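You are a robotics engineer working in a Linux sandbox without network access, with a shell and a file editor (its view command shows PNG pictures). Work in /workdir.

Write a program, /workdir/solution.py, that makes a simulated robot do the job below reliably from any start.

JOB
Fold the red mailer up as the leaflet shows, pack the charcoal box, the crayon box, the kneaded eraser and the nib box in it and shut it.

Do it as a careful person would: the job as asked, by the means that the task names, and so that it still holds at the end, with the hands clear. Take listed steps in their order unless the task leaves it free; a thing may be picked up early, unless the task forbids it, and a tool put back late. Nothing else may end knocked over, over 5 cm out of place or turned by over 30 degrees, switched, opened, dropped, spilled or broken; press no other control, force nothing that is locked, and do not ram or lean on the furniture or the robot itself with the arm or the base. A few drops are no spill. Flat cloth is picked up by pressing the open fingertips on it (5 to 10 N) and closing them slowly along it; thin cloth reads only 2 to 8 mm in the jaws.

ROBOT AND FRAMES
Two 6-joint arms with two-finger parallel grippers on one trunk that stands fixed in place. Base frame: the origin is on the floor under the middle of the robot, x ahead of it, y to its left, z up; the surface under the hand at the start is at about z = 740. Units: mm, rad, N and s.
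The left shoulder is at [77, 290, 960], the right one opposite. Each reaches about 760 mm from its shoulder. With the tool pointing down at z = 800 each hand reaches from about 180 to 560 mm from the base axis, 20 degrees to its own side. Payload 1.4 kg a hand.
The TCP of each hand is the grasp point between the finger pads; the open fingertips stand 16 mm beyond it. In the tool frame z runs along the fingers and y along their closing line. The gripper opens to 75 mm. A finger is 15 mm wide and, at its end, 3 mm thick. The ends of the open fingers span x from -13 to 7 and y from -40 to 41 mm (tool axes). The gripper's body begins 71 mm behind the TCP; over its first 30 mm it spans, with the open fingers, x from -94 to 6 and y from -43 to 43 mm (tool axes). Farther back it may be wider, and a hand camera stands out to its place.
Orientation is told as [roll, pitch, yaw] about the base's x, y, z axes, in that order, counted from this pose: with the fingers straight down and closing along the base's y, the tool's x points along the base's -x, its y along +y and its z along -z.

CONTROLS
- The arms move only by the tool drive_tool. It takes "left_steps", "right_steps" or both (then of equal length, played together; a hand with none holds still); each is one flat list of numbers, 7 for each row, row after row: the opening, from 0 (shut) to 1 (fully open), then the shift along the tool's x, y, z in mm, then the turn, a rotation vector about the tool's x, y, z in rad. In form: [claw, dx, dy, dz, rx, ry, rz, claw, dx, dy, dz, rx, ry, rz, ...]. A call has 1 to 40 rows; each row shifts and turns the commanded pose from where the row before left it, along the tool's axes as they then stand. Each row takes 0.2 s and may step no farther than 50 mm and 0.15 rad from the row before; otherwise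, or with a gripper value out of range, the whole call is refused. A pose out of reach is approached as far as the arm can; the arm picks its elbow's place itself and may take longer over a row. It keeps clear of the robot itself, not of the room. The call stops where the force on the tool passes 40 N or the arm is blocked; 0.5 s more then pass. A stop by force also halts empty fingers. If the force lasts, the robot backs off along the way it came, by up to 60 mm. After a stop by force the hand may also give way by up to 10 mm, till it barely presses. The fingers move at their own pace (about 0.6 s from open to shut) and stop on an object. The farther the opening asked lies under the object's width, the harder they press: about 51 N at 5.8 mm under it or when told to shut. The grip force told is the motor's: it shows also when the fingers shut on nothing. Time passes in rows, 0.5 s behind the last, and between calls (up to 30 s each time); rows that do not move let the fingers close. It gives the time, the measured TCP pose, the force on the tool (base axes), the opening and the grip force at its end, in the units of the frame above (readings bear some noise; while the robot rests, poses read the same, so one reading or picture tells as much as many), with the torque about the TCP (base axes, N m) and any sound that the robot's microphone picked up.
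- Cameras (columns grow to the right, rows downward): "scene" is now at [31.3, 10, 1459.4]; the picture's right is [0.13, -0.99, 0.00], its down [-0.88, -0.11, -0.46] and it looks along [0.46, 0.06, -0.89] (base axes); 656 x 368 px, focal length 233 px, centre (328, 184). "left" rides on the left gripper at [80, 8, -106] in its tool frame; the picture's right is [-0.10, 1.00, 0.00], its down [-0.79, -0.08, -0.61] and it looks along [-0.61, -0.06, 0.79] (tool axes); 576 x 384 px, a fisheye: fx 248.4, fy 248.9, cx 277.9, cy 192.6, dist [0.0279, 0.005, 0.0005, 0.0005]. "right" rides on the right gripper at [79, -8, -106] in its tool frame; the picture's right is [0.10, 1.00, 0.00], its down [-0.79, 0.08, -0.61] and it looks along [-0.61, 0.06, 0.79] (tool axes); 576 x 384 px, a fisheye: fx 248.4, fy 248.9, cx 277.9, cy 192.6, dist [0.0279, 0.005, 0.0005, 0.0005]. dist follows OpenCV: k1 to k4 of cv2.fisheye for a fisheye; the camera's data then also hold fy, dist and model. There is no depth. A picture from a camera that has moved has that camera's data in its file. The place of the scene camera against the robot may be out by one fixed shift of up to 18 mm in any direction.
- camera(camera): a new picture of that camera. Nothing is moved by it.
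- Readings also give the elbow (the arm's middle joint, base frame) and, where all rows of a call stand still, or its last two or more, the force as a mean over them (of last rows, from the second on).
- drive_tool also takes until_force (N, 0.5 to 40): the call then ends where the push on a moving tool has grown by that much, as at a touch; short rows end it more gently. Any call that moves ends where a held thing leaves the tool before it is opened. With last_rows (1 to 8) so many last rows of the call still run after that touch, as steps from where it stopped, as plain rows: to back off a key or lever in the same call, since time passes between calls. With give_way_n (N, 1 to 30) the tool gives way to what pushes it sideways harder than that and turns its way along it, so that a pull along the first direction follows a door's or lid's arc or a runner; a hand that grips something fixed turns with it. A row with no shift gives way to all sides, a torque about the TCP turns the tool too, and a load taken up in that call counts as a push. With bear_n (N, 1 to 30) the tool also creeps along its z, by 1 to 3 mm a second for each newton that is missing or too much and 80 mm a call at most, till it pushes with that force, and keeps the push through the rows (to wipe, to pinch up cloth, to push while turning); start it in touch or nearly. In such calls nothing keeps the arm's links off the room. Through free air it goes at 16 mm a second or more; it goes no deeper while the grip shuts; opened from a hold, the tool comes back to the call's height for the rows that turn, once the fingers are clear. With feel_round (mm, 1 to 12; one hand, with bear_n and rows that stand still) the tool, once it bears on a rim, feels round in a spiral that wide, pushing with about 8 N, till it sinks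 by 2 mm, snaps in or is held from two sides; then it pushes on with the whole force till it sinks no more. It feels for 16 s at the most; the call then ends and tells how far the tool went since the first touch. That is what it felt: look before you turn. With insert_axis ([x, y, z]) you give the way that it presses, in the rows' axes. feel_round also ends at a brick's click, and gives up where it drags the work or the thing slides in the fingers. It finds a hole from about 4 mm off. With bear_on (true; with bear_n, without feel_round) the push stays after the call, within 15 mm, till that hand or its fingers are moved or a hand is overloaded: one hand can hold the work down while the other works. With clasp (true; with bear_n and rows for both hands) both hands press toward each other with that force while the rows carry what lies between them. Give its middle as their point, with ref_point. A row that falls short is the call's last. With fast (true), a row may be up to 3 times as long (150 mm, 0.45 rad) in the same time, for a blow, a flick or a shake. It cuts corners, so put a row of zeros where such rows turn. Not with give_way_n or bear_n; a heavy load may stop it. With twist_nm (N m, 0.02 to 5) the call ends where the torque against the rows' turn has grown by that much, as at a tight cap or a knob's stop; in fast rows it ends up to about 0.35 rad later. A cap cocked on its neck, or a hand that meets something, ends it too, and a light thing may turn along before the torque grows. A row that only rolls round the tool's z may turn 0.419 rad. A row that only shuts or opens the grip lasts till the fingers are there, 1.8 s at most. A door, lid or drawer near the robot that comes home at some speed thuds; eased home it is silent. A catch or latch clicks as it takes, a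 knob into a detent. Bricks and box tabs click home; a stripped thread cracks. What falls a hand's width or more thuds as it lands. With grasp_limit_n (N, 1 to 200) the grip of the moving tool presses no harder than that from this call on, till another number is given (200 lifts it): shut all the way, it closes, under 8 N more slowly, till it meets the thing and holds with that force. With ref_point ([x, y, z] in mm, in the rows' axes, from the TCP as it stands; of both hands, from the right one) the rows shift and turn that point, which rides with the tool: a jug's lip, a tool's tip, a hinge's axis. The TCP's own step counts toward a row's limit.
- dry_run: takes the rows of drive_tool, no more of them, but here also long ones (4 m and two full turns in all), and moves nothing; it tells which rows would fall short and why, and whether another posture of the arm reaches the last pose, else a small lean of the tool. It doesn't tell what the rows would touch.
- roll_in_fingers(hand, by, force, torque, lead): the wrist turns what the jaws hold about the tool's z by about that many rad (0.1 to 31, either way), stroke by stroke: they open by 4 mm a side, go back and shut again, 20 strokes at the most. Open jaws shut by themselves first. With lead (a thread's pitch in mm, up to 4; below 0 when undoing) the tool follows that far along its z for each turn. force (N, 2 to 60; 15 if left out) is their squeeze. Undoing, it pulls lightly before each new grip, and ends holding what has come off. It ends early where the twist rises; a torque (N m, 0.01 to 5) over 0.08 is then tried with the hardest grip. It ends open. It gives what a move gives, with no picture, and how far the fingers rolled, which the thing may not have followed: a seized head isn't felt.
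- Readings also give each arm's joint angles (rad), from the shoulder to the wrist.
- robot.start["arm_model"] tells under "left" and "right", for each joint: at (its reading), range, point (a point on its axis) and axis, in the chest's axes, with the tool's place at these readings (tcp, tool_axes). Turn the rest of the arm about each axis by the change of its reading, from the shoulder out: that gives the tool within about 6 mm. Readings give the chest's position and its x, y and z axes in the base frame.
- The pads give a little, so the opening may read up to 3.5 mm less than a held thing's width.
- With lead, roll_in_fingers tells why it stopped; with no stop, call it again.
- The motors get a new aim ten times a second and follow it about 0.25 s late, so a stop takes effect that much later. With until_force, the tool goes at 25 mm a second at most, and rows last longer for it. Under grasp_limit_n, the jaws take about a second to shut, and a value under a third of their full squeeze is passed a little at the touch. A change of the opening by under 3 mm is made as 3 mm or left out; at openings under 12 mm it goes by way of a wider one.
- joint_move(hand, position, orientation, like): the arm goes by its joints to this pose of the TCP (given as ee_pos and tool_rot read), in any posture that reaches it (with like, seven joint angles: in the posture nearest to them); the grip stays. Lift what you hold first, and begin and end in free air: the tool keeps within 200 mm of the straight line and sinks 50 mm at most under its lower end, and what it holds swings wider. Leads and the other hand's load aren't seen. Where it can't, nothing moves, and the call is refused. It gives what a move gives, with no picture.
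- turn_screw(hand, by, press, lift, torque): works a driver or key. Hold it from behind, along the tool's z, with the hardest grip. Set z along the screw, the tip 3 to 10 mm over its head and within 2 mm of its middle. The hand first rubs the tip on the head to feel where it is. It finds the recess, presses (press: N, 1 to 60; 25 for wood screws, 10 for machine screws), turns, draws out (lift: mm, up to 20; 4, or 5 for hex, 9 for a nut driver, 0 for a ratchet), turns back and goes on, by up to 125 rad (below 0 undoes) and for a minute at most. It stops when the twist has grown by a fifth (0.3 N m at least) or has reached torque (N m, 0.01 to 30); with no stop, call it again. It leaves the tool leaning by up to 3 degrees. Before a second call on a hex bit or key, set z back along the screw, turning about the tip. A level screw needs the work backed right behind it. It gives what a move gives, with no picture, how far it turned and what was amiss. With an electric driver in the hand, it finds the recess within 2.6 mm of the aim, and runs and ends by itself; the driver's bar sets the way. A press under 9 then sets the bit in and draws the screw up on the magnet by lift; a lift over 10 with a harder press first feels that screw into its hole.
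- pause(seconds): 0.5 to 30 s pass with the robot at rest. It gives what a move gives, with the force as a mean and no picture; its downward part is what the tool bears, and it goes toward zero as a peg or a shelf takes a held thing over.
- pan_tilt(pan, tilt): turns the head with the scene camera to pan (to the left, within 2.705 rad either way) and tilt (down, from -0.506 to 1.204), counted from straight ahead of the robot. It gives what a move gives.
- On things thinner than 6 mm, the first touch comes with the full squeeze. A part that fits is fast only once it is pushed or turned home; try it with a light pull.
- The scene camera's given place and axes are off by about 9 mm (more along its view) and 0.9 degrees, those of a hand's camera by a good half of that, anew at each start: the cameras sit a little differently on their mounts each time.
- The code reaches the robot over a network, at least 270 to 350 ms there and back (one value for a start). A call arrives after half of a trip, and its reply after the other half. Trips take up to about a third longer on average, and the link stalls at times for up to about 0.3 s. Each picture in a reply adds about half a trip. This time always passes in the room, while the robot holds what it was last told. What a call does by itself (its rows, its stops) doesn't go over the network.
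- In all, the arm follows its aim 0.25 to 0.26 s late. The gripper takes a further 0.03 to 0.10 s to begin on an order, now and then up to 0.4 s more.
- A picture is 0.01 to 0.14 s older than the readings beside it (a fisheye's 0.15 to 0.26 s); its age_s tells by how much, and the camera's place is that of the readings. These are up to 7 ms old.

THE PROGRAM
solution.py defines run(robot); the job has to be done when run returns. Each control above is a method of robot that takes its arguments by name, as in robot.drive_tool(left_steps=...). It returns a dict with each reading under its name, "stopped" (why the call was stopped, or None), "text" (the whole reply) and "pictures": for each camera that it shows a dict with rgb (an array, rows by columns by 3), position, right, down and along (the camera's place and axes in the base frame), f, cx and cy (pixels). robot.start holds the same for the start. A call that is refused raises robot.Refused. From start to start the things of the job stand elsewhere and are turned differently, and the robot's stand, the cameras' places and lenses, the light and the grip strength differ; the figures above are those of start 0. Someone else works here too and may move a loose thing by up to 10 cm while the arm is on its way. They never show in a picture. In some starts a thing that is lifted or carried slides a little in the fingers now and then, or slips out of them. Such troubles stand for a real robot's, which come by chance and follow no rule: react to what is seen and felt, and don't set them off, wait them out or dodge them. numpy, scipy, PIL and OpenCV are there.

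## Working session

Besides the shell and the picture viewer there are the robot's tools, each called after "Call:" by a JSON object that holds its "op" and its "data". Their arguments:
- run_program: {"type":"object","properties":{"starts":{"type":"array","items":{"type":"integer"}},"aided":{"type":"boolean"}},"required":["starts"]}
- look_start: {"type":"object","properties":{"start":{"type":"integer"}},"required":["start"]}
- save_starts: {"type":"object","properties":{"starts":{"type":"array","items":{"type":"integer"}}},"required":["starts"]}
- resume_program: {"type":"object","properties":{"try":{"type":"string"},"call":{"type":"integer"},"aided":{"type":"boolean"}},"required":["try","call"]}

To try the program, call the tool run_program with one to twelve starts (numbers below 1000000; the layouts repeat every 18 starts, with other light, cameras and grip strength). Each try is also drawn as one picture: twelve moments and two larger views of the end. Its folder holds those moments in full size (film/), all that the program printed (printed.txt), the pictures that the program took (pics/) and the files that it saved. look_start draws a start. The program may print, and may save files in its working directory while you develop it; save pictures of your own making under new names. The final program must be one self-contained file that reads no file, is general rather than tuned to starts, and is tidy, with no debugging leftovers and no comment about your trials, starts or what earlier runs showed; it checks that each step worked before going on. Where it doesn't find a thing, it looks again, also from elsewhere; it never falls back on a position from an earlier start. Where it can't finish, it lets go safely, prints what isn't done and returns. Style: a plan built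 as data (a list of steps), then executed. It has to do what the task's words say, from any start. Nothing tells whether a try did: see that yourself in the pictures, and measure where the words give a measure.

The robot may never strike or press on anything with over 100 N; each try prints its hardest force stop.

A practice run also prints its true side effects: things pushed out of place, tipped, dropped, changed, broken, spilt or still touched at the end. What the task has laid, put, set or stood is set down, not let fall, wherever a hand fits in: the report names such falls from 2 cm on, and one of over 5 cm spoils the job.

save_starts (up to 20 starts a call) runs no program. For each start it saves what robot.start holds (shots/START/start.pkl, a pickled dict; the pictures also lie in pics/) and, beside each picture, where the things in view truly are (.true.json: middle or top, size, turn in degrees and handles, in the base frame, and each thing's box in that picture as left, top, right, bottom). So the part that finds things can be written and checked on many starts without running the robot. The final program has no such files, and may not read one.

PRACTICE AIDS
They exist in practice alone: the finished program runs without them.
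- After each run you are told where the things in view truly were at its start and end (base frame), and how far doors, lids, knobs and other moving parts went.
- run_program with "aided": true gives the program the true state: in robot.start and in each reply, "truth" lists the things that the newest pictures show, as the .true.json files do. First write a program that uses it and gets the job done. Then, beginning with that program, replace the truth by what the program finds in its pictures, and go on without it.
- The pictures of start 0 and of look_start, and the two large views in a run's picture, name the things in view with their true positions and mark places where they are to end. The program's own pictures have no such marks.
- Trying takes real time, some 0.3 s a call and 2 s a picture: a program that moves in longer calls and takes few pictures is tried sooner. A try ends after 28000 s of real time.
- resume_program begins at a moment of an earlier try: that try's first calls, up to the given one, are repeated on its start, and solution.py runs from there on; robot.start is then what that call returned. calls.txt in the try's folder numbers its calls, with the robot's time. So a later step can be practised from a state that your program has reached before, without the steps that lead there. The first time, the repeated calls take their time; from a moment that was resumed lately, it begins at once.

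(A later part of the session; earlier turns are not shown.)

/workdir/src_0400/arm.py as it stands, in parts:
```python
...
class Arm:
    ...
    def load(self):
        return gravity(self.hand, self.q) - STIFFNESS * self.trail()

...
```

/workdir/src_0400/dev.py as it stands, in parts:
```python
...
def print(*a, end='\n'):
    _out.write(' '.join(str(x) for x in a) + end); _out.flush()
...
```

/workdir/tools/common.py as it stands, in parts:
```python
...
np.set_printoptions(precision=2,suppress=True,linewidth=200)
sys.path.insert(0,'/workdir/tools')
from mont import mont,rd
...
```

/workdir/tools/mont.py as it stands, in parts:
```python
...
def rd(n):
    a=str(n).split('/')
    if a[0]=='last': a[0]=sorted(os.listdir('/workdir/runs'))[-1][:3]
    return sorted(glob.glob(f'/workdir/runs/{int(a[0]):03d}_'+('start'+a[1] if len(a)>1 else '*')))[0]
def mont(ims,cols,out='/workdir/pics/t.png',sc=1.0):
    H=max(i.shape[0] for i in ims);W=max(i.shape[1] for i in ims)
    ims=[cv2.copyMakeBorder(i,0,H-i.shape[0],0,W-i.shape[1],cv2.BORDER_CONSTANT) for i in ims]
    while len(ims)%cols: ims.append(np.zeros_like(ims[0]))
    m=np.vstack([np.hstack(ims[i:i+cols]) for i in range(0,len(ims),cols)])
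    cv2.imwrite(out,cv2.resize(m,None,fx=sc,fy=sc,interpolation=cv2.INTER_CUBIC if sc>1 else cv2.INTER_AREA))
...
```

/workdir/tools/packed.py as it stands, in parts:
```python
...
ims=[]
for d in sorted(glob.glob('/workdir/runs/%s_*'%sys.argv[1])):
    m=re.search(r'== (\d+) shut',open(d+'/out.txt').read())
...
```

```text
truly, parts that move: red mailer right front ear turns from 90 (shut) to 0 (open) degrees: -0 at the start, -0 to 141.6 on the way, 89.4 at the end; red mailer front wall turns from 90 (shut) to 0 (open) degrees: 0 at the start, -0.6 to 95 on the way, 89.2 at the end; red mailer right outer wall turns from 90 (shut) to 0 (open) degrees: -0 at the start, -0 to 90.5 on the way, 89.5 at the end; red mailer right wall top turns from 90 (shut) to 0 (open) degrees: -0 at the start, -0 to 95.1 on the way, 94.7 at the end; red mailer right inner wall turns from 90 (shut) to 0 (open) degrees: 0 at the start, 0 to 110.6 on the way, 84.5 at the end; red mailer right back ear turns from 90 (shut) to 0 (open) degrees: 0 at the start, -52.1 to 137 on the way, 89.4 at the end; red mailer left front ear turns from 90 (shut) to 0 (open) degrees: -0 at the start, -0 to 145.9 on the way, 89.4 at the end; red mailer back wall turns from 90 (shut) to 0 (open) degrees: -0 at the start, -0 to 152.8 on the way, 91.3 at the end
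The mailer is folded, packed and shut.

start 82: the program ran to its end; ended at 1343 s after 438 calls; force stops 0; side effects: none; picture: runs/106_start82/film.png
truly, at the start (base frame, mm): red mailer middle [431.0, 23.0, 741.0], turned -73.0 degrees; charcoal box middle [423.0, 330.0, 748.0], turned -115.0 degrees; red mailer inside top [435.0, 24.0, 743.0], turned -73.0 degrees; crayon box middle [578.0, -330.0, 748.0], turned 61.0 degrees; kneaded eraser middle [739.0, 170.0, 748.0], turned -16.0 degrees; nib box middle [496.0, -296.0, 748.0], turned 31.0 degrees; red mailer left front ear middle [323.0, 112.0, 741.0], turned to -0.0 degrees (shut 90.0, open 0.0); red mailer left wall top middle [385.0, 170.0, 741.0], turned to -0.0 degrees (shut 90.0, open 0.0); red mailer left inner wall middle [377.0, 198.0, 741.0], turned to 0.0 degrees (shut 90.0, open 0.0); red mailer left outer wall middle [394.0, 142.0, 741.0], turned to -0.0 degrees (shut 90.0, open 0.0); red mailer front wall middle [357.0, -1.0, 741.0], turned to 0.0 degrees (shut 90.0, open 0.0); red mailer left back ear middle [470.0, 157.0, 741.0], turned to 0.0 degrees (shut 90.0, open 0.0); red mailer back wall middle [506.0, 46.0, 741.0], turned to -0.0 degrees (shut 90.0, open 0.0); red mailer left lid wing middle [548.0, 170.0, 741.0], turned to 0.0 degrees (shut 90.0, open 0.0); red mailer right front ear middle [393.0, -112.0, 741.0], turned to -0.0 degrees (shut 90.0, open 0.0); red mailer lid middle [579.0, 68.0, 741.0], turned to -0.0 degrees (shut 90.0, open 0.0)
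truly, at the end (base frame, mm): red mailer right wall top middle [408.0, -99.0, 794.0], turned to 94.7 degrees (shut 90.0, open 0.0); red mailer right outer wall middle [408.0, -103.0, 768.0], turned to 89.5 degrees (shut 90.0, open 0.0); red mailer left wall top middle [421.0, 91.0, 794.0], turned to 94.8 degrees (shut 90.0, open 0.0); red mailer right inner wall middle [409.0, -96.0, 768.0], turned to 84.5 degrees (shut 90.0, open 0.0); red mailer right lid wing middle [409.0, -92.0, 773.0], turned to 88.8 degrees (shut 90.0, open 0.0); red mailer left outer wall middle [421.0, 94.0, 768.0], turned to 89.5 degrees (shut 90.0, open 0.0); red mailer left inner wall middle [421.0, 87.0, 768.0], turned to 84.4 degrees (shut 90.0, open 0.0); red mailer left lid wing middle [421.0, 81.0, 773.0], turned to 94.3 degrees (shut 90.0, open 0.0); red mailer lid middle [415.0, -4.0, 792.0], turned to 91.3 degrees (shut 90.0, open 0.0); red mailer front wall middle [363.0, -1.0, 768.0], turned to 89.2 degrees (shut 90.0, open 0.0); red mailer tuck flap middle [366.0, -1.0, 767.0], turned to 88.3 degrees (shut 90.0, open 0.0); red mailer back wall middle [466.0, -8.0, 768.0], turned to 91.3 degrees (shut 90.0, open 0.0); straight arm middle [539.0, -671.0, 747.0], turned -84.0 degrees
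truly, parts that move: red mailer left front ear turns from 90 (shut) to 0 (open) degrees: -0 at the start, -0 to 145.2 on the way, 89.4 at the end; red mailer left wall top turns from 90 (shut) to 0 (open) degrees: -0 at the start, -0 to 95 on the way, 94.8 at the end; red mailer left inner wall turns from 90 (shut) to 0 (open) degrees: 0 at the start, 0 to 111.7 on the way, 84.4 at the end; red mailer left outer wall turns from 90 (shut) to 0 (open) degrees: -0 at the start, -0 to 90.5 on the way, 89.5 at the end; red mailer front wall turns from 90 (shut) to 0 (open) degrees: 0 at the start, -1.2 to 95.2 on the way, 89.2 at the end; red mailer left back ear turns from 90 (shut) to 0 (open) degrees: 0 at the start, -24.4 to 140.1 on the way, 89.4 at the end; red mailer back wall turns from 90 (shut) to 0 (open) degrees: -0 at the start, -0 to 144.9 on the way, 91.3 at the end; red mailer left lid wing turns from 90 (shut) to 0 (open) degrees: 0 at the start, 0 to 162.8 on the way, 94.3 at the end
The mailer is folded, packed and shut.

start 83: the program ran to its end; ended at 1445 s after 485 calls; force stops 1, the hardest at 40 N; side effects: none; picture: runs/106_start83/film.png
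truly, at the start (base frame, mm): red mailer middle [428.0, -80.0, 741.0], turned -77.0 degrees; charcoal box middle [513.0, 135.0, 748.0], turned 9.0 degrees; red mailer inside top [432.0, -79.0, 743.0], turned -77.0 degrees; crayon box middle [339.0, -297.0, 748.0], turned 67.0 degrees; kneaded eraser middle [397.0, 182.0, 748.0], turned 20.0 degrees; nib box middle [619.0, -235.0, 748.0], turned -18.0 degrees; red mailer right front ear middle [379.0, -211.0, 741.0], turned to -0.0 degrees (shut 90.0, open 0.0); red mailer front wall middle [352.0, -97.0, 741.0], turned to 0.0 degrees (shut 90.0, open 0.0); red mailer right outer wall middle [456.0, -202.0, 741.0], turned to -0.0 degrees (shut 90.0, open 0.0); red mailer right wall top middle [462.0, -231.0, 741.0], turned to -0.0 degrees (shut 90.0, open 0.0); red mailer right inner wall middle [469.0, -259.0, 741.0], turned to 0.0 degrees (shut 90.0, open 0.0); red mailer right back ear middle [529.0, -177.0, 741.0], turned to 0.0 degrees (shut 90.0, open 0.0); red mailer back wall middle [504.0, -63.0, 741.0], turned to -0.0 degrees (shut 90.0, open 0.0); red mailer left front ear middle [327.0, 17.0, 741.0], turned to -0.0 degrees (shut 90.0, open 0.0); red mailer left outer wall middle [400.0, 42.0, 741.0], turned to -0.0 degrees (shut 90.0, open 0.0); red mailer right lid wing middle [603.0, -149.0, 741.0], turned to 0.0 degrees (shut 90.0, open 0.0)
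truly, at the end (base frame, mm): red mailer right wall top middle [409.0, -99.0, 794.0], turned to 94.7 degrees (shut 90.0, open 0.0); red mailer right outer wall middle [409.0, -103.0, 768.0], turned to 89.5 degrees (shut 90.0, open 0.0); red mailer left wall top middle [428.0, 90.0, 794.0], turned to 94.4 degrees (shut 90.0, open 0.0); red mailer right inner wall middle [410.0, -96.0, 768.0], turned to 84.5 degrees (shut 90.0, open 0.0); red mailer right lid wing middle [411.0, -92.0, 773.0], turned to 88.8 degrees (shut 90.0, open 0.0); red mailer left outer wall middle [428.0, 93.0, 768.0], turned to 89.5 degrees (shut 90.0, open 0.0); red mailer left inner wall middle [428.0, 86.0, 768.0], turned to 84.8 degrees (shut 90.0, open 0.0); red mailer left lid wing middle [428.0, 81.0, 773.0], turned to 93.8 degrees (shut 90.0, open 0.0); red mailer lid middle [419.0, -5.0, 792.0], turned to 91.3 degrees (shut 90.0, open 0.0); red mailer front wall middle [367.0, 0.0, 768.0], turned to 89.2 degrees (shut 90.0, open 0.0); red mailer tuck flap middle [370.0, 0.0, 767.0], turned to 88.3 degrees (shut 90.0, open 0.0); red mailer back wall middle [469.0, -10.0, 768.0], turned to 91.2 degrees (shut 90.0, open 0.0); straight arm middle [489.0, -671.0, 747.0], turned -84.0 degrees
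truly, parts that move: red mailer right front ear turns from 90 (shut) to 0 (open) degrees: -0 at the start, -0 to 142.6 on the way, 89.4 at the end; red mailer front wall turns from 90 (shut) to 0 (open) degrees: 0 at the start, -0.4 to 94.3 on the way, 89.2 at the end; red mailer right outer wall turns from 90 (shut) to 0 (open) degrees: -0 at the start, -0 to 90.5 on the way, 89.5 at the end; red mailer right wall top turns from 90 (shut) to 0 (open) degrees: -0 at the start, -0 to 94.9 on the way, 94.7 at the end; red mailer right inner wall turns from 90 (shut) to 0 (open) degrees: 0 at the start, 0 to 111.1 on the way, 84.5 at the end; red mailer right back ear turns from 90 (shut) to 0 (open) degrees: 0 at the start, -55.3 to 138.6 on the way, 89.4 at the end; red mailer back wall turns from 90 (shut) to 0 (open) degrees: -0 at the start, -0 to 153.8 on the way, 91.2 at the end; red mailer left front ear turns from 90 (shut) to 0 (open) degrees: -0 at the start, -0 to 144.3 on the way, 89.4 at the end
pack the kneaded eraser: the kneaded eraser is not seen where it was
The mailer is folded, packed and shut.

start 84: the program ran to its end; ended at 1379 s after 462 calls; force stops 0; side effects: none; picture: runs/106_start84/film.png
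truly, at the start (base frame, mm): red mailer middle [432.0, -74.0, 741.0], turned -63.0 degrees; charcoal box middle [323.0, 251.0, 748.0], turned -128.0 degrees; red mailer inside top [436.0, -72.0, 743.0], turned -63.0 degrees; crayon box middle [408.0, -296.0, 748.0], turned 111.0 degrees; kneaded eraser middle [439.0, 132.0, 748.0], turned 175.0 degrees; nib box middle [327.0, -313.0, 748.0], turned 117.0 degrees; red mailer left front ear middle [310.0, -5.0, 741.0], turned to -0.0 degrees (shut 90.0, open 0.0); red mailer left inner wall middle [348.0, 89.0, 741.0], turned to 0.0 degrees (shut 90.0, open 0.0); red mailer left wall top middle [361.0, 64.0, 741.0], turned to -0.0 degrees (shut 90.0, open 0.0); red mailer left outer wall middle [375.0, 37.0, 741.0], turned to -0.0 degrees (shut 90.0, open 0.0); red mailer left back ear middle [446.0, 65.0, 741.0], turned to 0.0 degrees (shut 90.0, open 0.0); red mailer front wall middle [363.0, -110.0, 741.0], turned to 0.0 degrees (shut 90.0, open 0.0); red mailer back wall middle [502.0, -38.0, 741.0], turned to -0.0 degrees (shut 90.0, open 0.0); red mailer left lid wing middle [521.0, 92.0, 741.0], turned to 0.0 degrees (shut 90.0, open 0.0); bent leg middle [359.0, -733.0, 751.0], turned -95.0 degrees; red mailer lid middle [569.0, -3.0, 741.0], turned to -0.0 degrees (shut 90.0, open 0.0)
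truly, at the end (base frame, mm): red mailer right wall top middle [411.0, -104.0, 794.0], turned to 93.9 degrees (shut 90.0, open 0.0); red mailer left wall top middle [422.0, 87.0, 794.0], turned to 94.9 degrees (shut 90.0, open 0.0); red mailer right outer wall middle [411.0, -107.0, 768.0], turned to 89.5 degrees (shut 90.0, open 0.0); red mailer right inner wall middle [411.0, -100.0, 768.0], turned to 85.3 degrees (shut 90.0, open 0.0); red mailer right lid wing middle [412.0, -95.0, 773.0], turned to 89.9 degrees (shut 90.0, open 0.0); red mailer left outer wall middle [423.0, 90.0, 768.0], turned to 89.5 degrees (shut 90.0, open 0.0); red mailer left inner wall middle [422.0, 83.0, 768.0], turned to 84.3 degrees (shut 90.0, open 0.0); red mailer left lid wing middle [422.0, 77.0, 773.0], turned to 94.3 degrees (shut 90.0, open 0.0); red mailer lid middle [417.0, -8.0, 792.0], turned to 91.3 degrees (shut 90.0, open 0.0); red mailer front wall middle [365.0, -5.0, 768.0], turned to 89.2 degrees (shut 90.0, open 0.0); red mailer tuck flap middle [368.0, -6.0, 767.0], turned to 88.3 degrees (shut 90.0, open 0.0); red mailer back wall middle [467.0, -12.0, 768.0], turned to 91.3 degrees (shut 90.0, open 0.0); straight arm middle [489.0, -671.0, 747.0], turned -84.0 degrees
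truly, parts that move: red mailer left front ear turns from 90 (shut) to 0 (open) degrees: -0 at the start, -0 to 143.2 on the way, 89.4 at the end; red mailer left inner wall turns from 90 (shut) to 0 (open) degrees: 0 at the start, 0 to 111.2 on the way, 84.3 at the end; red mailer left wall top turns from 90 (shut) to 0 (open) degrees: -0 at the start, -0.1 to 95 on the way, 94.9 at the end; red mailer left outer wall turns from 90 (shut) to 0 (open) degrees: -0 at the start, -0 to 90.5 on the way, 89.5 at the end; red mailer left back ear turns from 90 (shut) to 0 (open) degrees: 0 at the start, -26 to 139.7 on the way, 89.4 at the end; red mailer front wall turns from 90 (shut) to 0 (open) degrees: 0 at the start, -1.2 to 93.9 on the way, 89.2 at the end; red mailer back wall turns from 90 (shut) to 0 (open) degrees: -0 at the start, -0 to 145.5 on the way, 91.3 at the end; red mailer left lid wing turns from 90 (shut) to 0 (open) degrees: 0 at the start, 0 to 163 on the way, 94.3 at the end
The mailer is folded, packed and shut.

start 85: the program ran to its end; ended at 1474 s after 489 calls; force stops 2, the hardest at 40 N; side effects: none; picture: runs/106_start85/film.png
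truly, at the start (base frame, mm): red mailer middle [410.0, -9.0, 741.0], turned -172.0 degrees; charcoal box middle [511.0, 219.0, 748.0], turned -67.0 degrees; red mailer inside top [411.0, -13.0, 743.0], turned -172.0 degrees; crayon box middle [605.0, -222.0, 748.0], turned 176.0 degrees; kneaded eraser middle [362.0, 239.0, 748.0], turned -34.0 degrees; nib box middle [453.0, -325.0, 748.0], turned -81.0 degrees; red mailer right front ear middle [283.0, 50.0, 741.0], turned to -0.0 degrees (shut 90.0, open 0.0); red mailer front wall middle [399.0, 68.0, 741.0], turned to 0.0 degrees (shut 90.0, open 0.0); red mailer right outer wall middle [286.0, -27.0, 741.0], turned to -0.0 degrees (shut 90.0, open 0.0); red mailer right wall top middle [257.0, -31.0, 741.0], turned to -0.0 degrees (shut 90.0, open 0.0); bent leg middle [359.0, -683.0, 751.0], turned -95.0 degrees; red mailer right inner wall middle [228.0, -35.0, 741.0], turned to -0.0 degrees (shut 90.0, open 0.0); red mailer right back ear middle [305.0, -102.0, 741.0], turned to 0.0 degrees (shut 90.0, open 0.0); straight arm middle [489.0, -621.0, 747.0], turned -84.0 degrees; red mailer left front ear middle [515.0, 83.0, 741.0], turned to -0.0 degrees (shut 90.0, open 0.0); red mailer back wall middle [421.0, -87.0, 741.0], turned to -0.0 degrees (shut 90.0, open 0.0)
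truly, at the end (base frame, mm): red mailer right wall top middle [387.0, -97.0, 794.0], turned to 94.4 degrees (shut 90.0, open 0.0); red mailer left wall top middle [404.0, 92.0, 794.0], turned to 94.1 degrees (shut 90.0, open 0.0); red mailer right outer wall middle [387.0, -101.0, 768.0], turned to 89.5 degrees (shut 90.0, open 0.0); red mailer right inner wall middle [388.0, -94.0, 768.0], turned to 84.8 degrees (shut 90.0, open 0.0); red mailer right lid wing middle [389.0, -90.0, 773.0], turned to 88.8 degrees (shut 90.0, open 0.0); red mailer left outer wall middle [404.0, 96.0, 768.0], turned to 89.5 degrees (shut 90.0, open 0.0); red mailer left inner wall middle [404.0, 89.0, 768.0], turned to 85.1 degrees (shut 90.0, open 0.0); red mailer left lid wing middle [404.0, 83.0, 773.0], turned to 93.5 degrees (shut 90.0, open 0.0); red mailer lid middle [397.0, -3.0, 793.0], turned to 91.4 degrees (shut 90.0, open 0.0); red mailer front wall middle [344.0, 2.0, 768.0], turned to 89.6 degrees (shut 90.0, open 0.0); red mailer tuck flap middle [347.0, 2.0, 767.0], turned to 88.1 degrees (shut 90.0, open 0.0); red mailer back wall middle [447.0, -7.0, 768.0], turned to 90.9 degrees (shut 90.0, open 0.0); straight arm middle [489.0, -621.0, 747.0], turned -84.0 degrees; bent leg middle [359.0, -683.0, 751.0], turned -95.0 degrees
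truly, parts that move: red mailer right front ear turns from 90 (shut) to 0 (open) degrees: -0 at the start, -0.1 to 147.3 on the way, 89.4 at the end; red mailer front wall turns from 90 (shut) to 0 (open) degrees: 0 at the start, 0 to 94.4 on the way, 89.6 at the end; red mailer right outer wall turns from 90 (shut) to 0 (open) degrees: -0 at the start, -0 to 90.5 on the way, 89.5 at the end; red mailer right wall top turns from 90 (shut) to 0 (open) degrees: -0 at the start, -0 to 98.3 on the way, 94.4 at the end; red mailer right inner wall turns from 90 (shut) to 0 (open) degrees: -0 at the start, -0 to 111.1 on the way, 84.8 at the end; red mailer right back ear turns from 90 (shut) to 0 (open) degrees: 0 at the start, -38.6 to 142.6 on the way, 89.4 at the end; red mailer left front ear turns from 90 (shut) to 0 (open) degrees: -0 at the start, -0 to 145.8 on the way, 89.4 at the end; red mailer back wall turns from 90 (shut) to 0 (open) degrees: -0 at the start, -2.1 to 149.4 on the way, 90.9 at the end
pack the charcoal box: the charcoal box is not seen where it was
pack the crayon box: the crayon box is not seen where it was
The mailer is folded, packed and shut.

start 86: the program ran to its end; ended at 1394 s after 470 calls; force stops 1, the hardest at 40 N; side effects: none; picture: runs/106_start86/film.png
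truly, at the start (base frame, mm): red mailer middle [431.0, -78.0, 741.0], turned -97.0 degrees; charcoal box middle [469.0, 217.0, 748.0], turned 41.0 degrees; red mailer inside top [435.0, -79.0, 743.0], turned -97.0 degrees; crayon box middle [454.0, -370.0, 748.0], turned -86.0 degrees; kneaded eraser middle [350.0, 185.0, 748.0], turned -41.0 degrees; nib box middle [304.0, -336.0, 748.0], turned 71.0 degrees; red mailer right front ear middle [341.0, -186.0, 741.0], turned to -0.0 degrees (shut 90.0, open 0.0); red mailer right outer wall middle [417.0, -202.0, 741.0], turned to -0.0 degrees (shut 90.0, open 0.0); red mailer right wall top middle [413.0, -232.0, 741.0], turned to -0.0 degrees (shut 90.0, open 0.0); red mailer right inner wall middle [410.0, -261.0, 741.0], turned to 0.0 degrees (shut 90.0, open 0.0); red mailer left front ear middle [368.0, 47.0, 741.0], turned to -0.0 degrees (shut 90.0, open 0.0); red mailer front wall middle [353.0, -69.0, 741.0], turned to 0.0 degrees (shut 90.0, open 0.0); red mailer right back ear middle [494.0, -203.0, 741.0], turned to 0.0 degrees (shut 90.0, open 0.0); red mailer left outer wall middle [445.0, 46.0, 741.0], turned to -0.0 degrees (shut 90.0, open 0.0); red mailer left wall top middle [448.0, 76.0, 741.0], turned to -0.0 degrees (shut 90.0, open 0.0); red mailer left inner wall middle [452.0, 104.0, 741.0], turned to 0.0 degrees (shut 90.0, open 0.0)
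truly, at the end (base frame, mm): red mailer right wall top middle [406.0, -98.0, 794.0], turned to 94.6 degrees (shut 90.0, open 0.0); red mailer right outer wall middle [406.0, -101.0, 768.0], turned to 89.5 degrees (shut 90.0, open 0.0); red mailer left wall top middle [420.0, 92.0, 794.0], turned to 94.9 degrees (shut 90.0, open 0.0); red mailer right inner wall middle [406.0, -94.0, 768.0], turned to 84.6 degrees (shut 90.0, open 0.0); red mailer right lid wing middle [407.0, -90.0, 773.0], turned to 89.7 degrees (shut 90.0, open 0.0); red mailer left outer wall middle [420.0, 95.0, 768.0], turned to 89.5 degrees (shut 90.0, open 0.0); red mailer left inner wall middle [420.0, 88.0, 768.0], turned to 84.3 degrees (shut 90.0, open 0.0); red mailer left lid wing middle [420.0, 82.0, 773.0], turned to 93.3 degrees (shut 90.0, open 0.0); red mailer lid middle [414.0, -3.0, 792.0], turned to 91.2 degrees (shut 90.0, open 0.0); red mailer front wall middle [361.0, 1.0, 768.0], turned to 89.2 degrees (shut 90.0, open 0.0); red mailer tuck flap middle [364.0, 0.0, 767.0], turned to 88.3 degrees (shut 90.0, open 0.0); red mailer back wall middle [464.0, -7.0, 768.0], turned to 91.3 degrees (shut 90.0, open 0.0); straight arm middle [489.0, -671.0, 747.0], turned -84.0 degrees
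truly, parts that move: red mailer right front ear turns from 90 (shut) to 0 (open) degrees: -0 at the start, -0 to 143.8 on the way, 89.4 at the end; red mailer right outer wall turns from 90 (shut) to 0 (open) degrees: -0 at the start, -0 to 90.5 on the way, 89.5 at the end; red mailer right wall top turns from 90 (shut) to 0 (open) degrees: -0 at the start, -0.2 to 94.7 on the way, 94.6 at the end; red mailer right inner wall turns from 90 (shut) to 0 (open) degrees: 0 at the start, -0.2 to 111.3 on the way, 84.6 at the end; red mailer left front ear turns from 90 (shut) to 0 (open) degrees: -0 at the start, -0 to 146.5 on the way, 89.4 at the end; red mailer front wall turns from 90 (shut) to 0 (open) degrees: 0 at the start, 0 to 94.4 on the way, 89.2 at the end; red mailer right back ear turns from 90 (shut) to 0 (open) degrees: 0 at the start, -33.2 to 142.1 on the way, 89.4 at the end; red mailer left outer wall turns from 90 (shut) to 0 (open) degrees: -0 at the start, -0 to 90.5 on the way, 89.5 at the end
The mailer is folded, packed and shut.

start 87: the program ran to its end; ended at 1582 s after 536 calls; force stops 1, the hardest at 40 N; side effects: none; picture: runs/106_start87/film.png
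truly, at the start (base frame, mm): red mailer middle [316.0, -28.0, 741.0], turned -79.0 degrees; charcoal box middle [475.0, 261.0, 748.0], turned -109.0 degrees; red mailer inside top [320.0, -28.0, 743.0], turned -79.0 degrees; crayon box middle [289.0, -315.0, 748.0], turned 172.0 degrees; kneaded eraser middle [485.0, 354.0, 748.0], turned -39.0 degrees; nib box middle [508.0, -176.0, 748.0], turned -161.0 degrees; red mailer left inner wall middle [281.0, 152.0, 741.0], turned to 0.0 degrees (shut 90.0, open 0.0); red mailer left back ear middle [369.0, 101.0, 741.0], turned to 0.0 degrees (shut 90.0, open 0.0); red mailer left wall top middle [286.0, 124.0, 741.0], turned to -0.0 degrees (shut 90.0, open 0.0); red mailer left outer wall middle [292.0, 94.0, 741.0], turned to -0.0 degrees (shut 90.0, open 0.0); red mailer left lid wing middle [448.0, 105.0, 741.0], turned to 0.0 degrees (shut 90.0, open 0.0); red mailer front wall middle [240.0, -43.0, 741.0], turned to 0.0 degrees (shut 90.0, open 0.0); red mailer left front ear middle [218.0, 72.0, 741.0], turned to -0.0 degrees (shut 90.0, open 0.0); red mailer right front ear middle [263.0, -158.0, 741.0], turned to -0.0 degrees (shut 90.0, open 0.0); red mailer right outer wall middle [340.0, -151.0, 741.0], turned to -0.0 degrees (shut 90.0, open 0.0); red mailer back wall middle [393.0, -14.0, 741.0], turned to -0.0 degrees (shut 90.0, open 0.0)
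truly, at the end (base frame, mm): red mailer right wall top middle [392.0, -103.0, 794.0], turned to 93.6 degrees (shut 90.0, open 0.0); red mailer left wall top middle [398.0, 87.0, 794.0], turned to 94.9 degrees (shut 90.0, open 0.0); red mailer right outer wall middle [392.0, -107.0, 768.0], turned to 89.5 degrees (shut 90.0, open 0.0); red mailer right inner wall middle [392.0, -100.0, 768.0], turned to 85.6 degrees (shut 90.0, open 0.0); red mailer right lid wing middle [393.0, -95.0, 773.0], turned to 91.5 degrees (shut 90.0, open 0.0); red mailer left outer wall middle [398.0, 90.0, 768.0], turned to 89.5 degrees (shut 90.0, open 0.0); red mailer left inner wall middle [398.0, 83.0, 768.0], turned to 84.3 degrees (shut 90.0, open 0.0); red mailer left lid wing middle [399.0, 77.0, 773.0], turned to 94.3 degrees (shut 90.0, open 0.0); red mailer lid middle [395.0, -8.0, 792.0], turned to 91.4 degrees (shut 90.0, open 0.0); red mailer front wall middle [343.0, -6.0, 768.0], turned to 89.3 degrees (shut 90.0, open 0.0); red mailer tuck flap middle [346.0, -7.0, 767.0], turned to 88.1 degrees (shut 90.0, open 0.0); red mailer back wall middle [446.0, -10.0, 768.0], turned to 91.2 degrees (shut 90.0, open 0.0); straight arm middle [439.0, -621.0, 747.0], turned -84.0 degrees; bent leg middle [309.0, -683.0, 751.0], turned -95.0 degrees; leaflet middle [710.0, 104.0, 873.0], turned -80.0 degrees
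truly, parts that move: red mailer left inner wall turns from 90 (shut) to 0 (open) degrees: 0 at the start, 0 to 111.2 on the way, 84.3 at the end; red mailer left back ear turns from 90 (shut) to 0 (open) degrees: 0 at the start, -61.6 to 142.3 on the way, 89.4 at the end; red mailer left wall top turns from 90 (shut) to 0 (open) degrees: -0 at the start, -0 to 95.1 on the way, 94.9 at the end; red mailer left outer wall turns from 90 (shut) to 0 (open) degrees: -0 at the start, -0 to 90.5 on the way, 89.5 at the end; red mailer left lid wing turns from 90 (shut) to 0 (open) degrees: 0 at the start, 0 to 162.9 on the way, 94.3 at the end; red mailer front wall turns from 90 (shut) to 0 (open) degrees: 0 at the start, 0 to 95.3 on the way, 89.3 at the end; red mailer left front ear turns from 90 (shut) to 0 (open) degrees: -0 at the start, -0 to 143.6 on the way, 89.4 at the end; red mailer right front ear turns from 90 (shut) to 0 (open) degrees: -0 at the start, -0 to 144.1 on the way, 89.4 at the end
The mailer is folded, packed and shut.

start 88: the program ran to its end; ended at 1426 s after 465 calls; force stops 0; side effects: none; picture: runs/106_start88/film.png
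truly, at the start (base frame, mm): red mailer middle [329.0, -65.0, 741.0], turned -67.0 degrees; charcoal box middle [449.0, 250.0, 748.0], turned 47.0 degrees; red mailer inside top [333.0, -64.0, 743.0], turned -67.0 degrees; crayon box middle [503.0, -308.0, 748.0], turned 82.0 degrees; kneaded eraser middle [566.0, 144.0, 748.0], turned -131.0 degrees; nib box middle [347.0, -343.0, 748.0], turned 138.0 degrees; red mailer left outer wall middle [280.0, 50.0, 741.0], turned to -0.0 degrees (shut 90.0, open 0.0); red mailer left wall top middle [268.0, 77.0, 741.0], turned to -0.0 degrees (shut 90.0, open 0.0); red mailer right front ear middle [305.0, -203.0, 741.0], turned to -0.0 degrees (shut 90.0, open 0.0); red mailer left inner wall middle [257.0, 104.0, 741.0], turned to 0.0 degrees (shut 90.0, open 0.0); red mailer right outer wall middle [378.0, -180.0, 741.0], turned to -0.0 degrees (shut 90.0, open 0.0); red mailer right wall top middle [390.0, -208.0, 741.0], turned to -0.0 degrees (shut 90.0, open 0.0); red mailer left front ear middle [213.0, 12.0, 741.0], turned to -0.0 degrees (shut 90.0, open 0.0); red mailer right inner wall middle [402.0, -234.0, 741.0], turned to 0.0 degrees (shut 90.0, open 0.0); red mailer left back ear middle [354.0, 73.0, 741.0], turned to 0.0 degrees (shut 90.0, open 0.0); red mailer right back ear middle [446.0, -143.0, 741.0], turned to 0.0 degrees (shut 90.0, open 0.0)
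truly, at the end (base frame, mm): red mailer right wall top middle [407.0, -110.0, 794.0], turned to 94.1 degrees (shut 90.0, open 0.0); red mailer right outer wall middle [407.0, -113.0, 768.0], turned to 89.5 degrees (shut 90.0, open 0.0); red mailer right inner wall middle [408.0, -106.0, 768.0], turned to 85.1 degrees (shut 90.0, open 0.0); red mailer right lid wing middle [409.0, -102.0, 774.0], turned to 89.9 degrees (shut 90.0, open 0.0); red mailer left wall top middle [426.0, 80.0, 794.0], turned to 94.9 degrees (shut 90.0, open 0.0); red mailer left outer wall middle [426.0, 83.0, 768.0], turned to 89.5 degrees (shut 90.0, open 0.0); red mailer left inner wall middle [426.0, 76.0, 768.0], turned to 84.3 degrees (shut 90.0, open 0.0); red mailer left lid wing middle [425.0, 70.0, 774.0], turned to 94.3 degrees (shut 90.0, open 0.0); red mailer lid middle [417.0, -15.0, 793.0], turned to 90.7 degrees (shut 90.0, open 0.0); red mailer tuck flap middle [368.0, -10.0, 768.0], turned to 88.9 degrees (shut 90.0, open 0.0); red mailer front wall middle [365.0, -10.0, 768.0], turned to 89.3 degrees (shut 90.0, open 0.0); red mailer back wall middle [467.0, -20.0, 768.0], turned to 91.2 degrees (shut 90.0, open 0.0); straight arm middle [439.0, -671.0, 747.0], turned -84.0 degrees
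truly, parts that move: red mailer left outer wall turns from 90 (shut) to 0 (open) degrees: -0 at the start, -0 to 90.5 on the way, 89.5 at the end; red mailer left wall top turns from 90 (shut) to 0 (open) degrees: -0 at the start, -0 to 95 on the way, 94.9 at the end; red mailer right front ear turns from 90 (shut) to 0 (open) degrees: -0 at the start, -0 to 143.1 on the way, 89.4 at the end; red mailer left inner wall turns from 90 (shut) to 0 (open) degrees: 0 at the start, 0 to 111.8 on the way, 84.3 at the end; red mailer right outer wall turns from 90 (shut) to 0 (open) degrees: -0 at the start, -0 to 90.5 on the way, 89.5 at the end; red mailer right wall top turns from 90 (shut) to 0 (open) degrees: -0 at the start, -0 to 94.3 on the way, 94.1 at the end; red mailer left front ear turns from 90 (shut) to 0 (open) degrees: -0 at the start, -0 to 144.8 on the way, 89.4 at the end; red mailer right inner wall turns from 90 (shut) to 0 (open) degrees: 0 at the start, 0 to 111.1 on the way, 85.1 at the end
The mailer is folded, packed and shut.

start 89: the program ran to its end; ended at 1515 s after 483 calls; force stops 2, the hardest at 40 N; side effects: none; picture: runs/106_start89/film.png
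truly, at the start (base frame, mm): red mailer middle [464.0, 122.0, 741.0], turned -80.0 degrees; charcoal box middle [605.0, 360.0, 748.0], turned -178.0 degrees; red mailer inside top [468.0, 123.0, 743.0], turned -80.0 degrees; crayon box middle [377.0, -90.0, 748.0], turned -76.0 degrees; kneaded eraser middle [452.0, 421.0, 748.0], turned -174.0 degrees; nib box middle [500.0, -186.0, 748.0], turned 40.0 degrees; red mailer right front ear middle [408.0, -7.0, 741.0], turned to -0.0 degrees (shut 90.0, open 0.0); red mailer front wall middle [388.0, 109.0, 741.0], turned to 0.0 degrees (shut 90.0, open 0.0); red mailer right outer wall middle [485.0, -1.0, 741.0], turned to -0.0 degrees (shut 90.0, open 0.0); red mailer right wall top middle [490.0, -31.0, 741.0], turned to -0.0 degrees (shut 90.0, open 0.0); red mailer right inner wall middle [495.0, -59.0, 741.0], turned to 0.0 degrees (shut 90.0, open 0.0); red mailer left front ear middle [369.0, 224.0, 741.0], turned to -0.0 degrees (shut 90.0, open 0.0); red mailer right back ear middle [559.0, 19.0, 741.0], turned to 0.0 degrees (shut 90.0, open 0.0); red mailer left inner wall middle [433.0, 303.0, 741.0], turned to 0.0 degrees (shut 90.0, open 0.0); red mailer back wall middle [541.0, 135.0, 741.0], turned to -0.0 degrees (shut 90.0, open 0.0); red mailer left outer wall middle [443.0, 245.0, 741.0], turned to -0.0 degrees (shut 90.0, open 0.0)
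truly, at the end (base frame, mm): red mailer right wall top middle [404.0, -106.0, 794.0], turned to 94.2 degrees (shut 90.0, open 0.0); red mailer right outer wall middle [404.0, -110.0, 768.0], turned to 89.5 degrees (shut 90.0, open 0.0); red mailer right inner wall middle [404.0, -103.0, 768.0], turned to 85.0 degrees (shut 90.0, open 0.0); red mailer right lid wing middle [405.0, -99.0, 773.0], turned to 89.2 degrees (shut 90.0, open 0.0); red mailer left wall top middle [416.0, 84.0, 794.0], turned to 94.1 degrees (shut 90.0, open 0.0); red mailer left outer wall middle [416.0, 87.0, 768.0], turned to 89.5 degrees (shut 90.0, open 0.0); red mailer left inner wall middle [416.0, 80.0, 768.0], turned to 85.1 degrees (shut 90.0, open 0.0); red mailer left lid wing middle [416.0, 74.0, 773.0], turned to 94.3 degrees (shut 90.0, open 0.0); red mailer lid middle [410.0, -11.0, 792.0], turned to 91.2 degrees (shut 90.0, open 0.0); red mailer front wall middle [358.0, -8.0, 768.0], turned to 89.2 degrees (shut 90.0, open 0.0); bent leg middle [409.0, -583.0, 751.0], turned -95.0 degrees; straight arm middle [539.0, -521.0, 747.0], turned -84.0 degrees; red mailer back wall middle [461.0, -15.0, 768.0], turned to 91.3 degrees (shut 90.0, open 0.0)
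truly, parts that move: red mailer right front ear turns from 90 (shut) to 0 (open) degrees: -0 at the start, -0 to 143.8 on the way, 89.4 at the end; red mailer front wall turns from 90 (shut) to 0 (open) degrees: 0 at the start, -0.4 to 94.6 on the way, 89.2 at the end; red mailer right outer wall turns from 90 (shut) to 0 (open) degrees: -0 at the start, -0 to 90.5 on the way, 89.5 at the end; red mailer right wall top turns from 90 (shut) to 0 (open) degrees: -0 at the start, -0.1 to 94.4 on the way, 94.2 at the end; red mailer right inner wall turns from 90 (shut) to 0 (open) degrees: 0 at the start, -0.1 to 111.7 on the way, 85 at the end; red mailer left front ear turns from 90 (shut) to 0 (open) degrees: -0 at the start, -0 to 144.9 on the way, 89.4 at the end; red mailer right back ear turns from 90 (shut) to 0 (open) degrees: 0 at the start, -27.9 to 141.5 on the way, 89.4 at the end; red mailer left inner wall turns from 90 (shut) to 0 (open) degrees: 0 at the start, 0 to 110.5 on the way, 85.1 at the end
The mailer is folded, packed and shut.

start 90: the program ran to its end; ended at 1351 s after 461 calls; force stops 0; side effects: none; picture: runs/106_start90/film.png
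truly, at the start (base frame, mm): red mailer middle [362.0, -55.0, 741.0], turned 70.0 degrees; charcoal box middle [250.0, 348.0, 748.0], turned -70.0 degrees; red mailer inside top [358.0, -53.0, 743.0], turned 70.0 degrees; crayon box middle [448.0, -322.0, 748.0], turned 61.0 degrees; kneaded eraser middle [336.0, 211.0, 748.0], turned 171.0 degrees; nib box middle [585.0, -184.0, 748.0], turned 41.0 degrees; red mailer right back ear middle [330.0, 82.0, 741.0], turned to 0.0 degrees (shut 90.0, open 0.0); red mailer right lid wing middle [253.0, 99.0, 741.0], turned to 0.0 degrees (shut 90.0, open 0.0); red mailer right outer wall middle [405.0, 63.0, 741.0], turned to -0.0 degrees (shut 90.0, open 0.0); red mailer right wall top middle [415.0, 91.0, 741.0], turned to -0.0 degrees (shut 90.0, open 0.0); red mailer right inner wall middle [425.0, 118.0, 741.0], turned to -0.0 degrees (shut 90.0, open 0.0); red mailer back wall middle [288.0, -28.0, 741.0], turned to -0.0 degrees (shut 90.0, open 0.0); red mailer lid middle [217.0, -1.0, 741.0], turned to -0.0 degrees (shut 90.0, open 0.0); red mailer tuck flap middle [149.0, 24.0, 741.0], turned to -0.0 degrees (shut 90.0, open 0.0); red mailer right front ear middle [474.0, 29.0, 741.0], turned to -0.0 degrees (shut 90.0, open 0.0); red mailer front wall middle [435.0, -82.0, 741.0], turned to 0.0 degrees (shut 90.0, open 0.0)
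truly, at the end (base frame, mm): red mailer right wall top middle [394.0, -100.0, 794.0], turned to 94.7 degrees (shut 90.0, open 0.0); red mailer right outer wall middle [394.0, -103.0, 768.0], turned to 89.5 degrees (shut 90.0, open 0.0); red mailer left wall top middle [409.0, 90.0, 794.0], turned to 93.9 degrees (shut 90.0, open 0.0); red mailer right inner wall middle [395.0, -96.0, 768.0], turned to 84.5 degrees (shut 90.0, open 0.0); red mailer right lid wing middle [395.0, -92.0, 773.0], turned to 89.4 degrees (shut 90.0, open 0.0); red mailer left outer wall middle [410.0, 93.0, 768.0], turned to 89.5 degrees (shut 90.0, open 0.0); red mailer left inner wall middle [409.0, 86.0, 768.0], turned to 85.3 degrees (shut 90.0, open 0.0); red mailer left lid wing middle [409.0, 80.0, 773.0], turned to 93.8 degrees (shut 90.0, open 0.0); red mailer lid middle [402.0, -5.0, 792.0], turned to 91.3 degrees (shut 90.0, open 0.0); red mailer front wall middle [350.0, -1.0, 768.0], turned to 89.3 degrees (shut 90.0, open 0.0); red mailer tuck flap middle [353.0, -1.0, 767.0], turned to 88.2 degrees (shut 90.0, open 0.0); red mailer back wall middle [453.0, -9.0, 768.0], turned to 91.2 degrees (shut 90.0, open 0.0); straight arm middle [439.0, -621.0, 747.0], turned -84.0 degrees; bent leg middle [309.0, -683.0, 751.0], turned -95.0 degrees
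truly, parts that move: red mailer right back ear turns from 90 (shut) to 0 (open) degrees: 0 at the start, -32.4 to 143.5 on the way, 89.4 at the end; red mailer right lid wing turns from 90 (shut) to 0 (open) degrees: 0 at the start, 0 to 154.8 on the way, 89.4 at the end; red mailer right outer wall turns from 90 (shut) to 0 (open) degrees: -0 at the start, -0 to 90.5 on the way, 89.5 at the end; red mailer right wall top turns from 90 (shut) to 0 (open) degrees: -0 at the start, -0 to 97.4 on the way, 94.7 at the end; red mailer right inner wall turns from 90 (shut) to 0 (open) degrees: -0 at the start, -0 to 97.5 on the way, 84.5 at the end; red mailer back wall turns from 90 (shut) to 0 (open) degrees: -0 at the start, -0 to 147.8 on the way, 91.2 at the end; red mailer lid turns from 90 (shut) to 0 (open) degrees: -0 at the start, -63.8 to 91.5 on the way, 91.3 at the end; red mailer tuck flap turns from 90 (shut) to 0 (open) degrees: -0 at the start, -25 to 141.6 on the way, 88.2 at the end
The mailer is folded, packed and shut.
```

```bash
cd /workdir && cmp solution.py runs/106_start90/solution.py && echo same; ls runs/106_start83 runs/106_start83/film; ls runs/106_start83/pics | tail -22; ls runs/106_start83/pics | wc -l; head -c 600 runs/106_start83/calls.txt; echo; tail -5 runs/106_start83/calls.txt | cut -c1-250; grep -c . runs/106_*/printed.txt
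```

```text
same
runs/106_start83:
calls.txt
film
film.png
pics
printed.txt
solution.py

runs/106_start83/film:
00_0s.png
01_78s.png
02_191s.png
03_280s.png
04_528s.png
05_718s.png
06_838s.png
07_985s.png
08_1165s.png
09_1249s.png
10_1357s.png
11_1445s.png
474_left.json
474_left.png
486_scene.json
486_scene.png
487_left.json
487_left.png
488_right.json
488_right.png
490_right.json
490_right.png
502_scene.json
502_scene.png
503_left.json
503_left.png
504_right.json
504_right.png
521_scene.json
521_scene.png
522_left.json
522_left.png
523_right.json
523_right.png
278
1 3.7 s drive_tool
2 5.1 s pan_tilt
3 5.5 s camera
4 12.8 s drive_tool
5 13.1 s camera
6 16.6 s drive_tool
7 16.9 s camera
8 21.3 s drive_tool
9 21.6 s camera
10 26.0 s drive_tool
11 26.3 s camera
12 31.5 s drive_tool
13 31.9 s camera
14 36.2 s drive_tool
15 36.6 s camera
16 40.9 s drive_tool
17 41.2 s camera
18 44.8 s drive_tool
19 45.1 s camera
20 50.3 s drive_tool
21 50.6 s camera
22 54.1 s drive_tool
23 54.5 s camera
24 62.2 s drive_tool
25 62.6 s camera
26 66.1 s drive_tool
27 66.4 s camera
28 70.8 s drive_tool
29 71.2 s camera
30 77.8 s drive_tool
31 84.0 s drive_tool
32 84.4 s camera
33
481 1442.5 s joint_move
482 1443.6 s joint_move
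483 1443.9 s camera
484 1444.5 s camera
485 1445.0 s camera
runs/106_start79/printed.txt:1
runs/106_start80/printed.txt:1
runs/106_start81/printed.txt:1
runs/106_start82/printed.txt:1
runs/106_start83/printed.txt:2
runs/106_start84/printed.txt:1
runs/106_start85/printed.txt:3
runs/106_start86/printed.txt:1
runs/106_start87/printed.txt:1
runs/106_start88/printed.txt:1
runs/106_start89/printed.txt:1
runs/106_start90/printed.txt:1
```

```bash
cd /workdir && cat > tools/ends.py <<'E'
import sys;sys.path.insert(0,'/workdir/tools')
from common import *
ims=[]
for d in sorted(glob.glob('/workdir/runs/%s_*'%sys.argv[1])):
    fs=sorted(glob.glob(d+'/pics/*_scene.png'),key=lambda f:int(os.path.basename(f).split('_')[0]))
    for f in fs[-2:]:
        im=cv2.resize(cv2.imread(f)[140:220,275:395],(576,384),interpolation=cv2.INTER_CUBIC)
        im=(255*(im/255.)**.7).astype(np.uint8);cv2.putText(im,d[-7:],(4,34),0,1.2,(0,255,255),3);ims.append(im)
mont(ims,6,sc=0.42)
E
python tools/ends.py 106
```

```text
(no output)
```

View /workdir/pics/t.png

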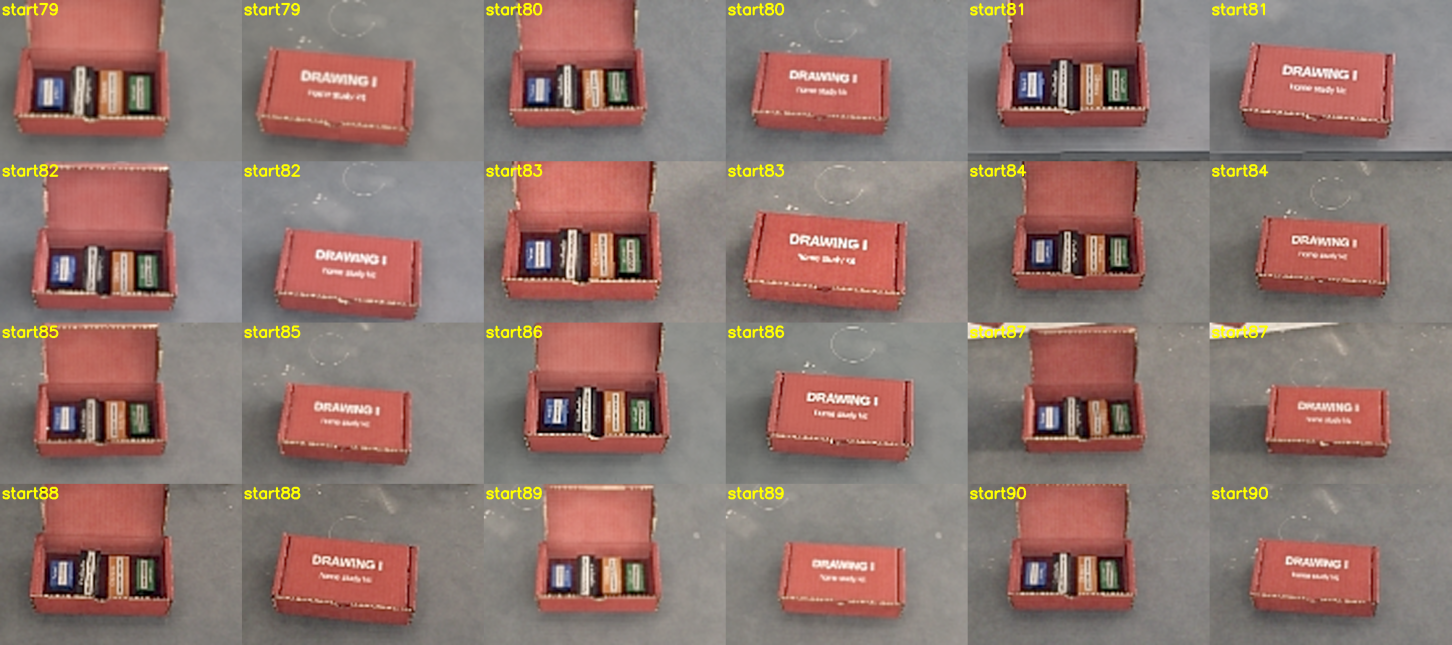

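View /workdir/runs/106_start87/film.png

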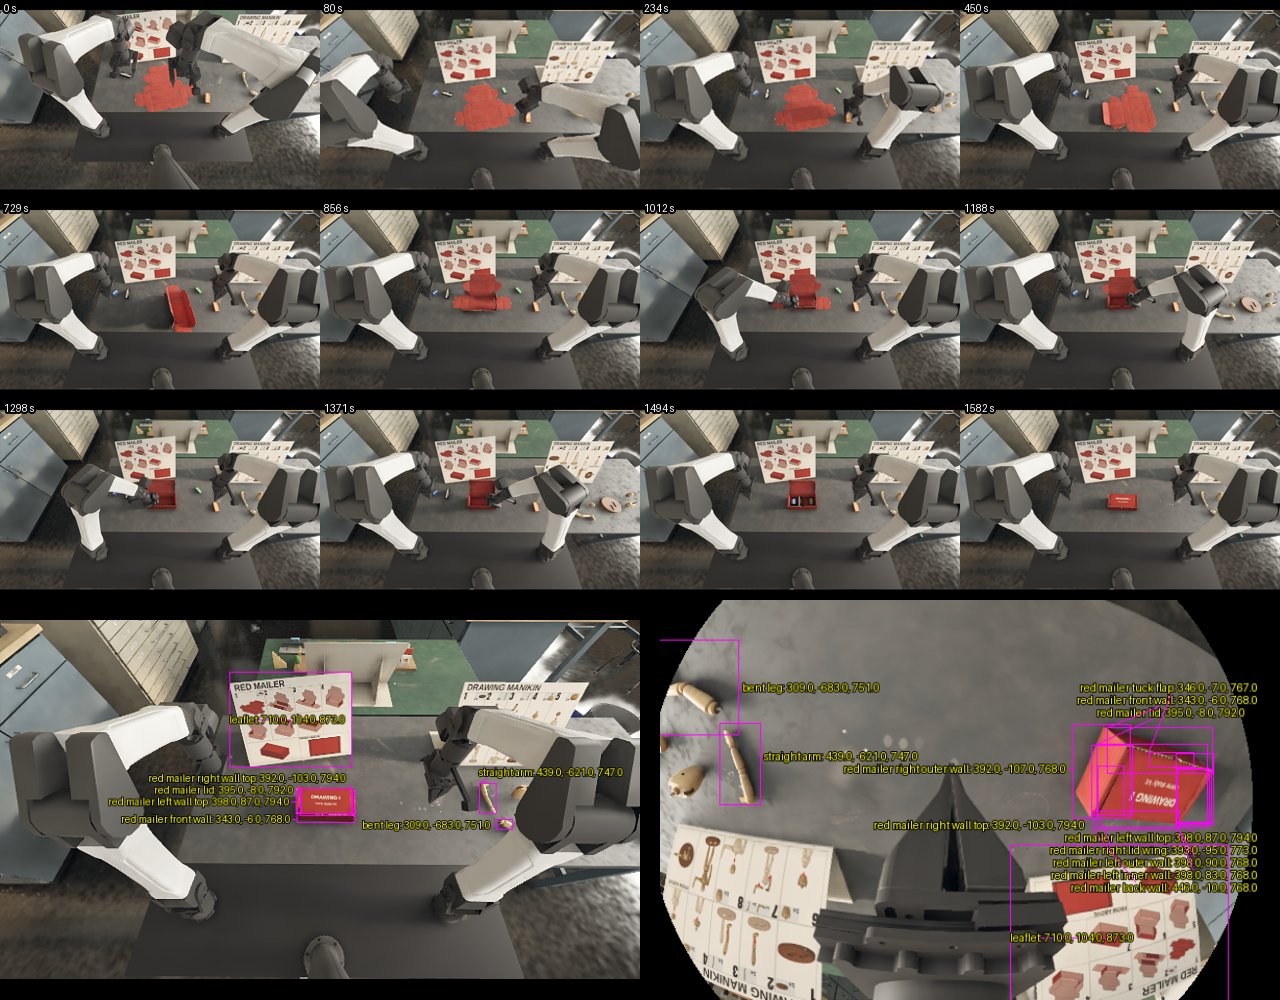

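```bash
cd /workdir && python - <<'E'
import glob,json,pickle
for s in (15,33,51,69):
    for f in glob.glob('/workdir/shots/%d/pics/*.true.json'%s)+glob.glob('/workdir/shots/%d/*.true.json'%s):
        t=json.load(open(f));t=t if isinstance(t,list) else t.get('things',t)
        print(s,[x for x in t if 'leaf' in str(x)][:1])
for d in sorted(glob.glob('/workdir/runs/*_start15')+glob.glob('/workdir/runs/*_start33')):
    try: log,_=pickle.load(open(d+'/log.pkl','rb'))
    except Exception as e: continue
    L=[(i,t['centre'],t.get('yaw'),t.get('size')) for i,l in enumerate(log) for t in l[2].get('truth',[]) if t['name']=='leaflet']
    if L: print(d,L[0],L[-1])
E
ls runs/106_start87/pics/*_scene.png | sed 's/.*\///; s/_scene.png//' | tr '\n' ' '; cat runs/106_start87/pics/$(ls runs/106_start87/pics | grep scene.json | sed -n 12p)
```

```text
15 []
15 []
15 []
/workdir/runs/075_start15 (21, [710.0, 105.0, 873.0], -80.0, [420.0, 193.0, 265.0]) (22, [710.0, 105.0, 873.0], -80.0, [420.0, 193.0, 265.0])
/workdir/runs/092_start15 (18, [710.0, 105.0, 873.0], -80.0, [420.0, 193.0, 265.0]) (137, [710.0, 105.0, 873.0], -80.0, [420.0, 193.0, 265.0])
000 004 076 091 106 121 133 145 156 167 175 186 201 214 231 244 254 264 271 278 285 293 300 307 314 322 329 336 344 351 359 378 386 393 420 428 435 444 455 463 470 481 489 505 521 537 553 572 {"position": [35.6, 0.0, 1462.4], "right": [0.0004, -1.0, 0.0], "down": [-0.8685, -0.0003, -0.4957], "along": [0.4957, 0.0002, -0.8685], "f": 229.5, "cx": 328.0, "cy": 184.0, "age_s": 0.025}
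```

```bash
cd /workdir && cat > tools/scenes.py <<'E'
import sys;sys.path.insert(0,'/workdir/tools')
from common import *
ims=[]
for f in sorted(glob.glob(rd(sys.argv[1])+'/pics/*_scene.png'),key=lambda f:int(os.path.basename(f).split('_')[0])):
    n=int(os.path.basename(f).split('_')[0])
    if int(sys.argv[2])<=n<=int(sys.argv[3]):
        im=cv2.resize(cv2.imread(f)[40:260,170:500],(576,384),interpolation=cv2.INTER_CUBIC)
        cv2.putText(im,str(n),(4,34),0,1.2,(0,255,255),3);ims.append(im)
mont(ims,4,sc=0.6)
E
python tools/scenes.py 106/87 160 290
```

```text
(no output)
```

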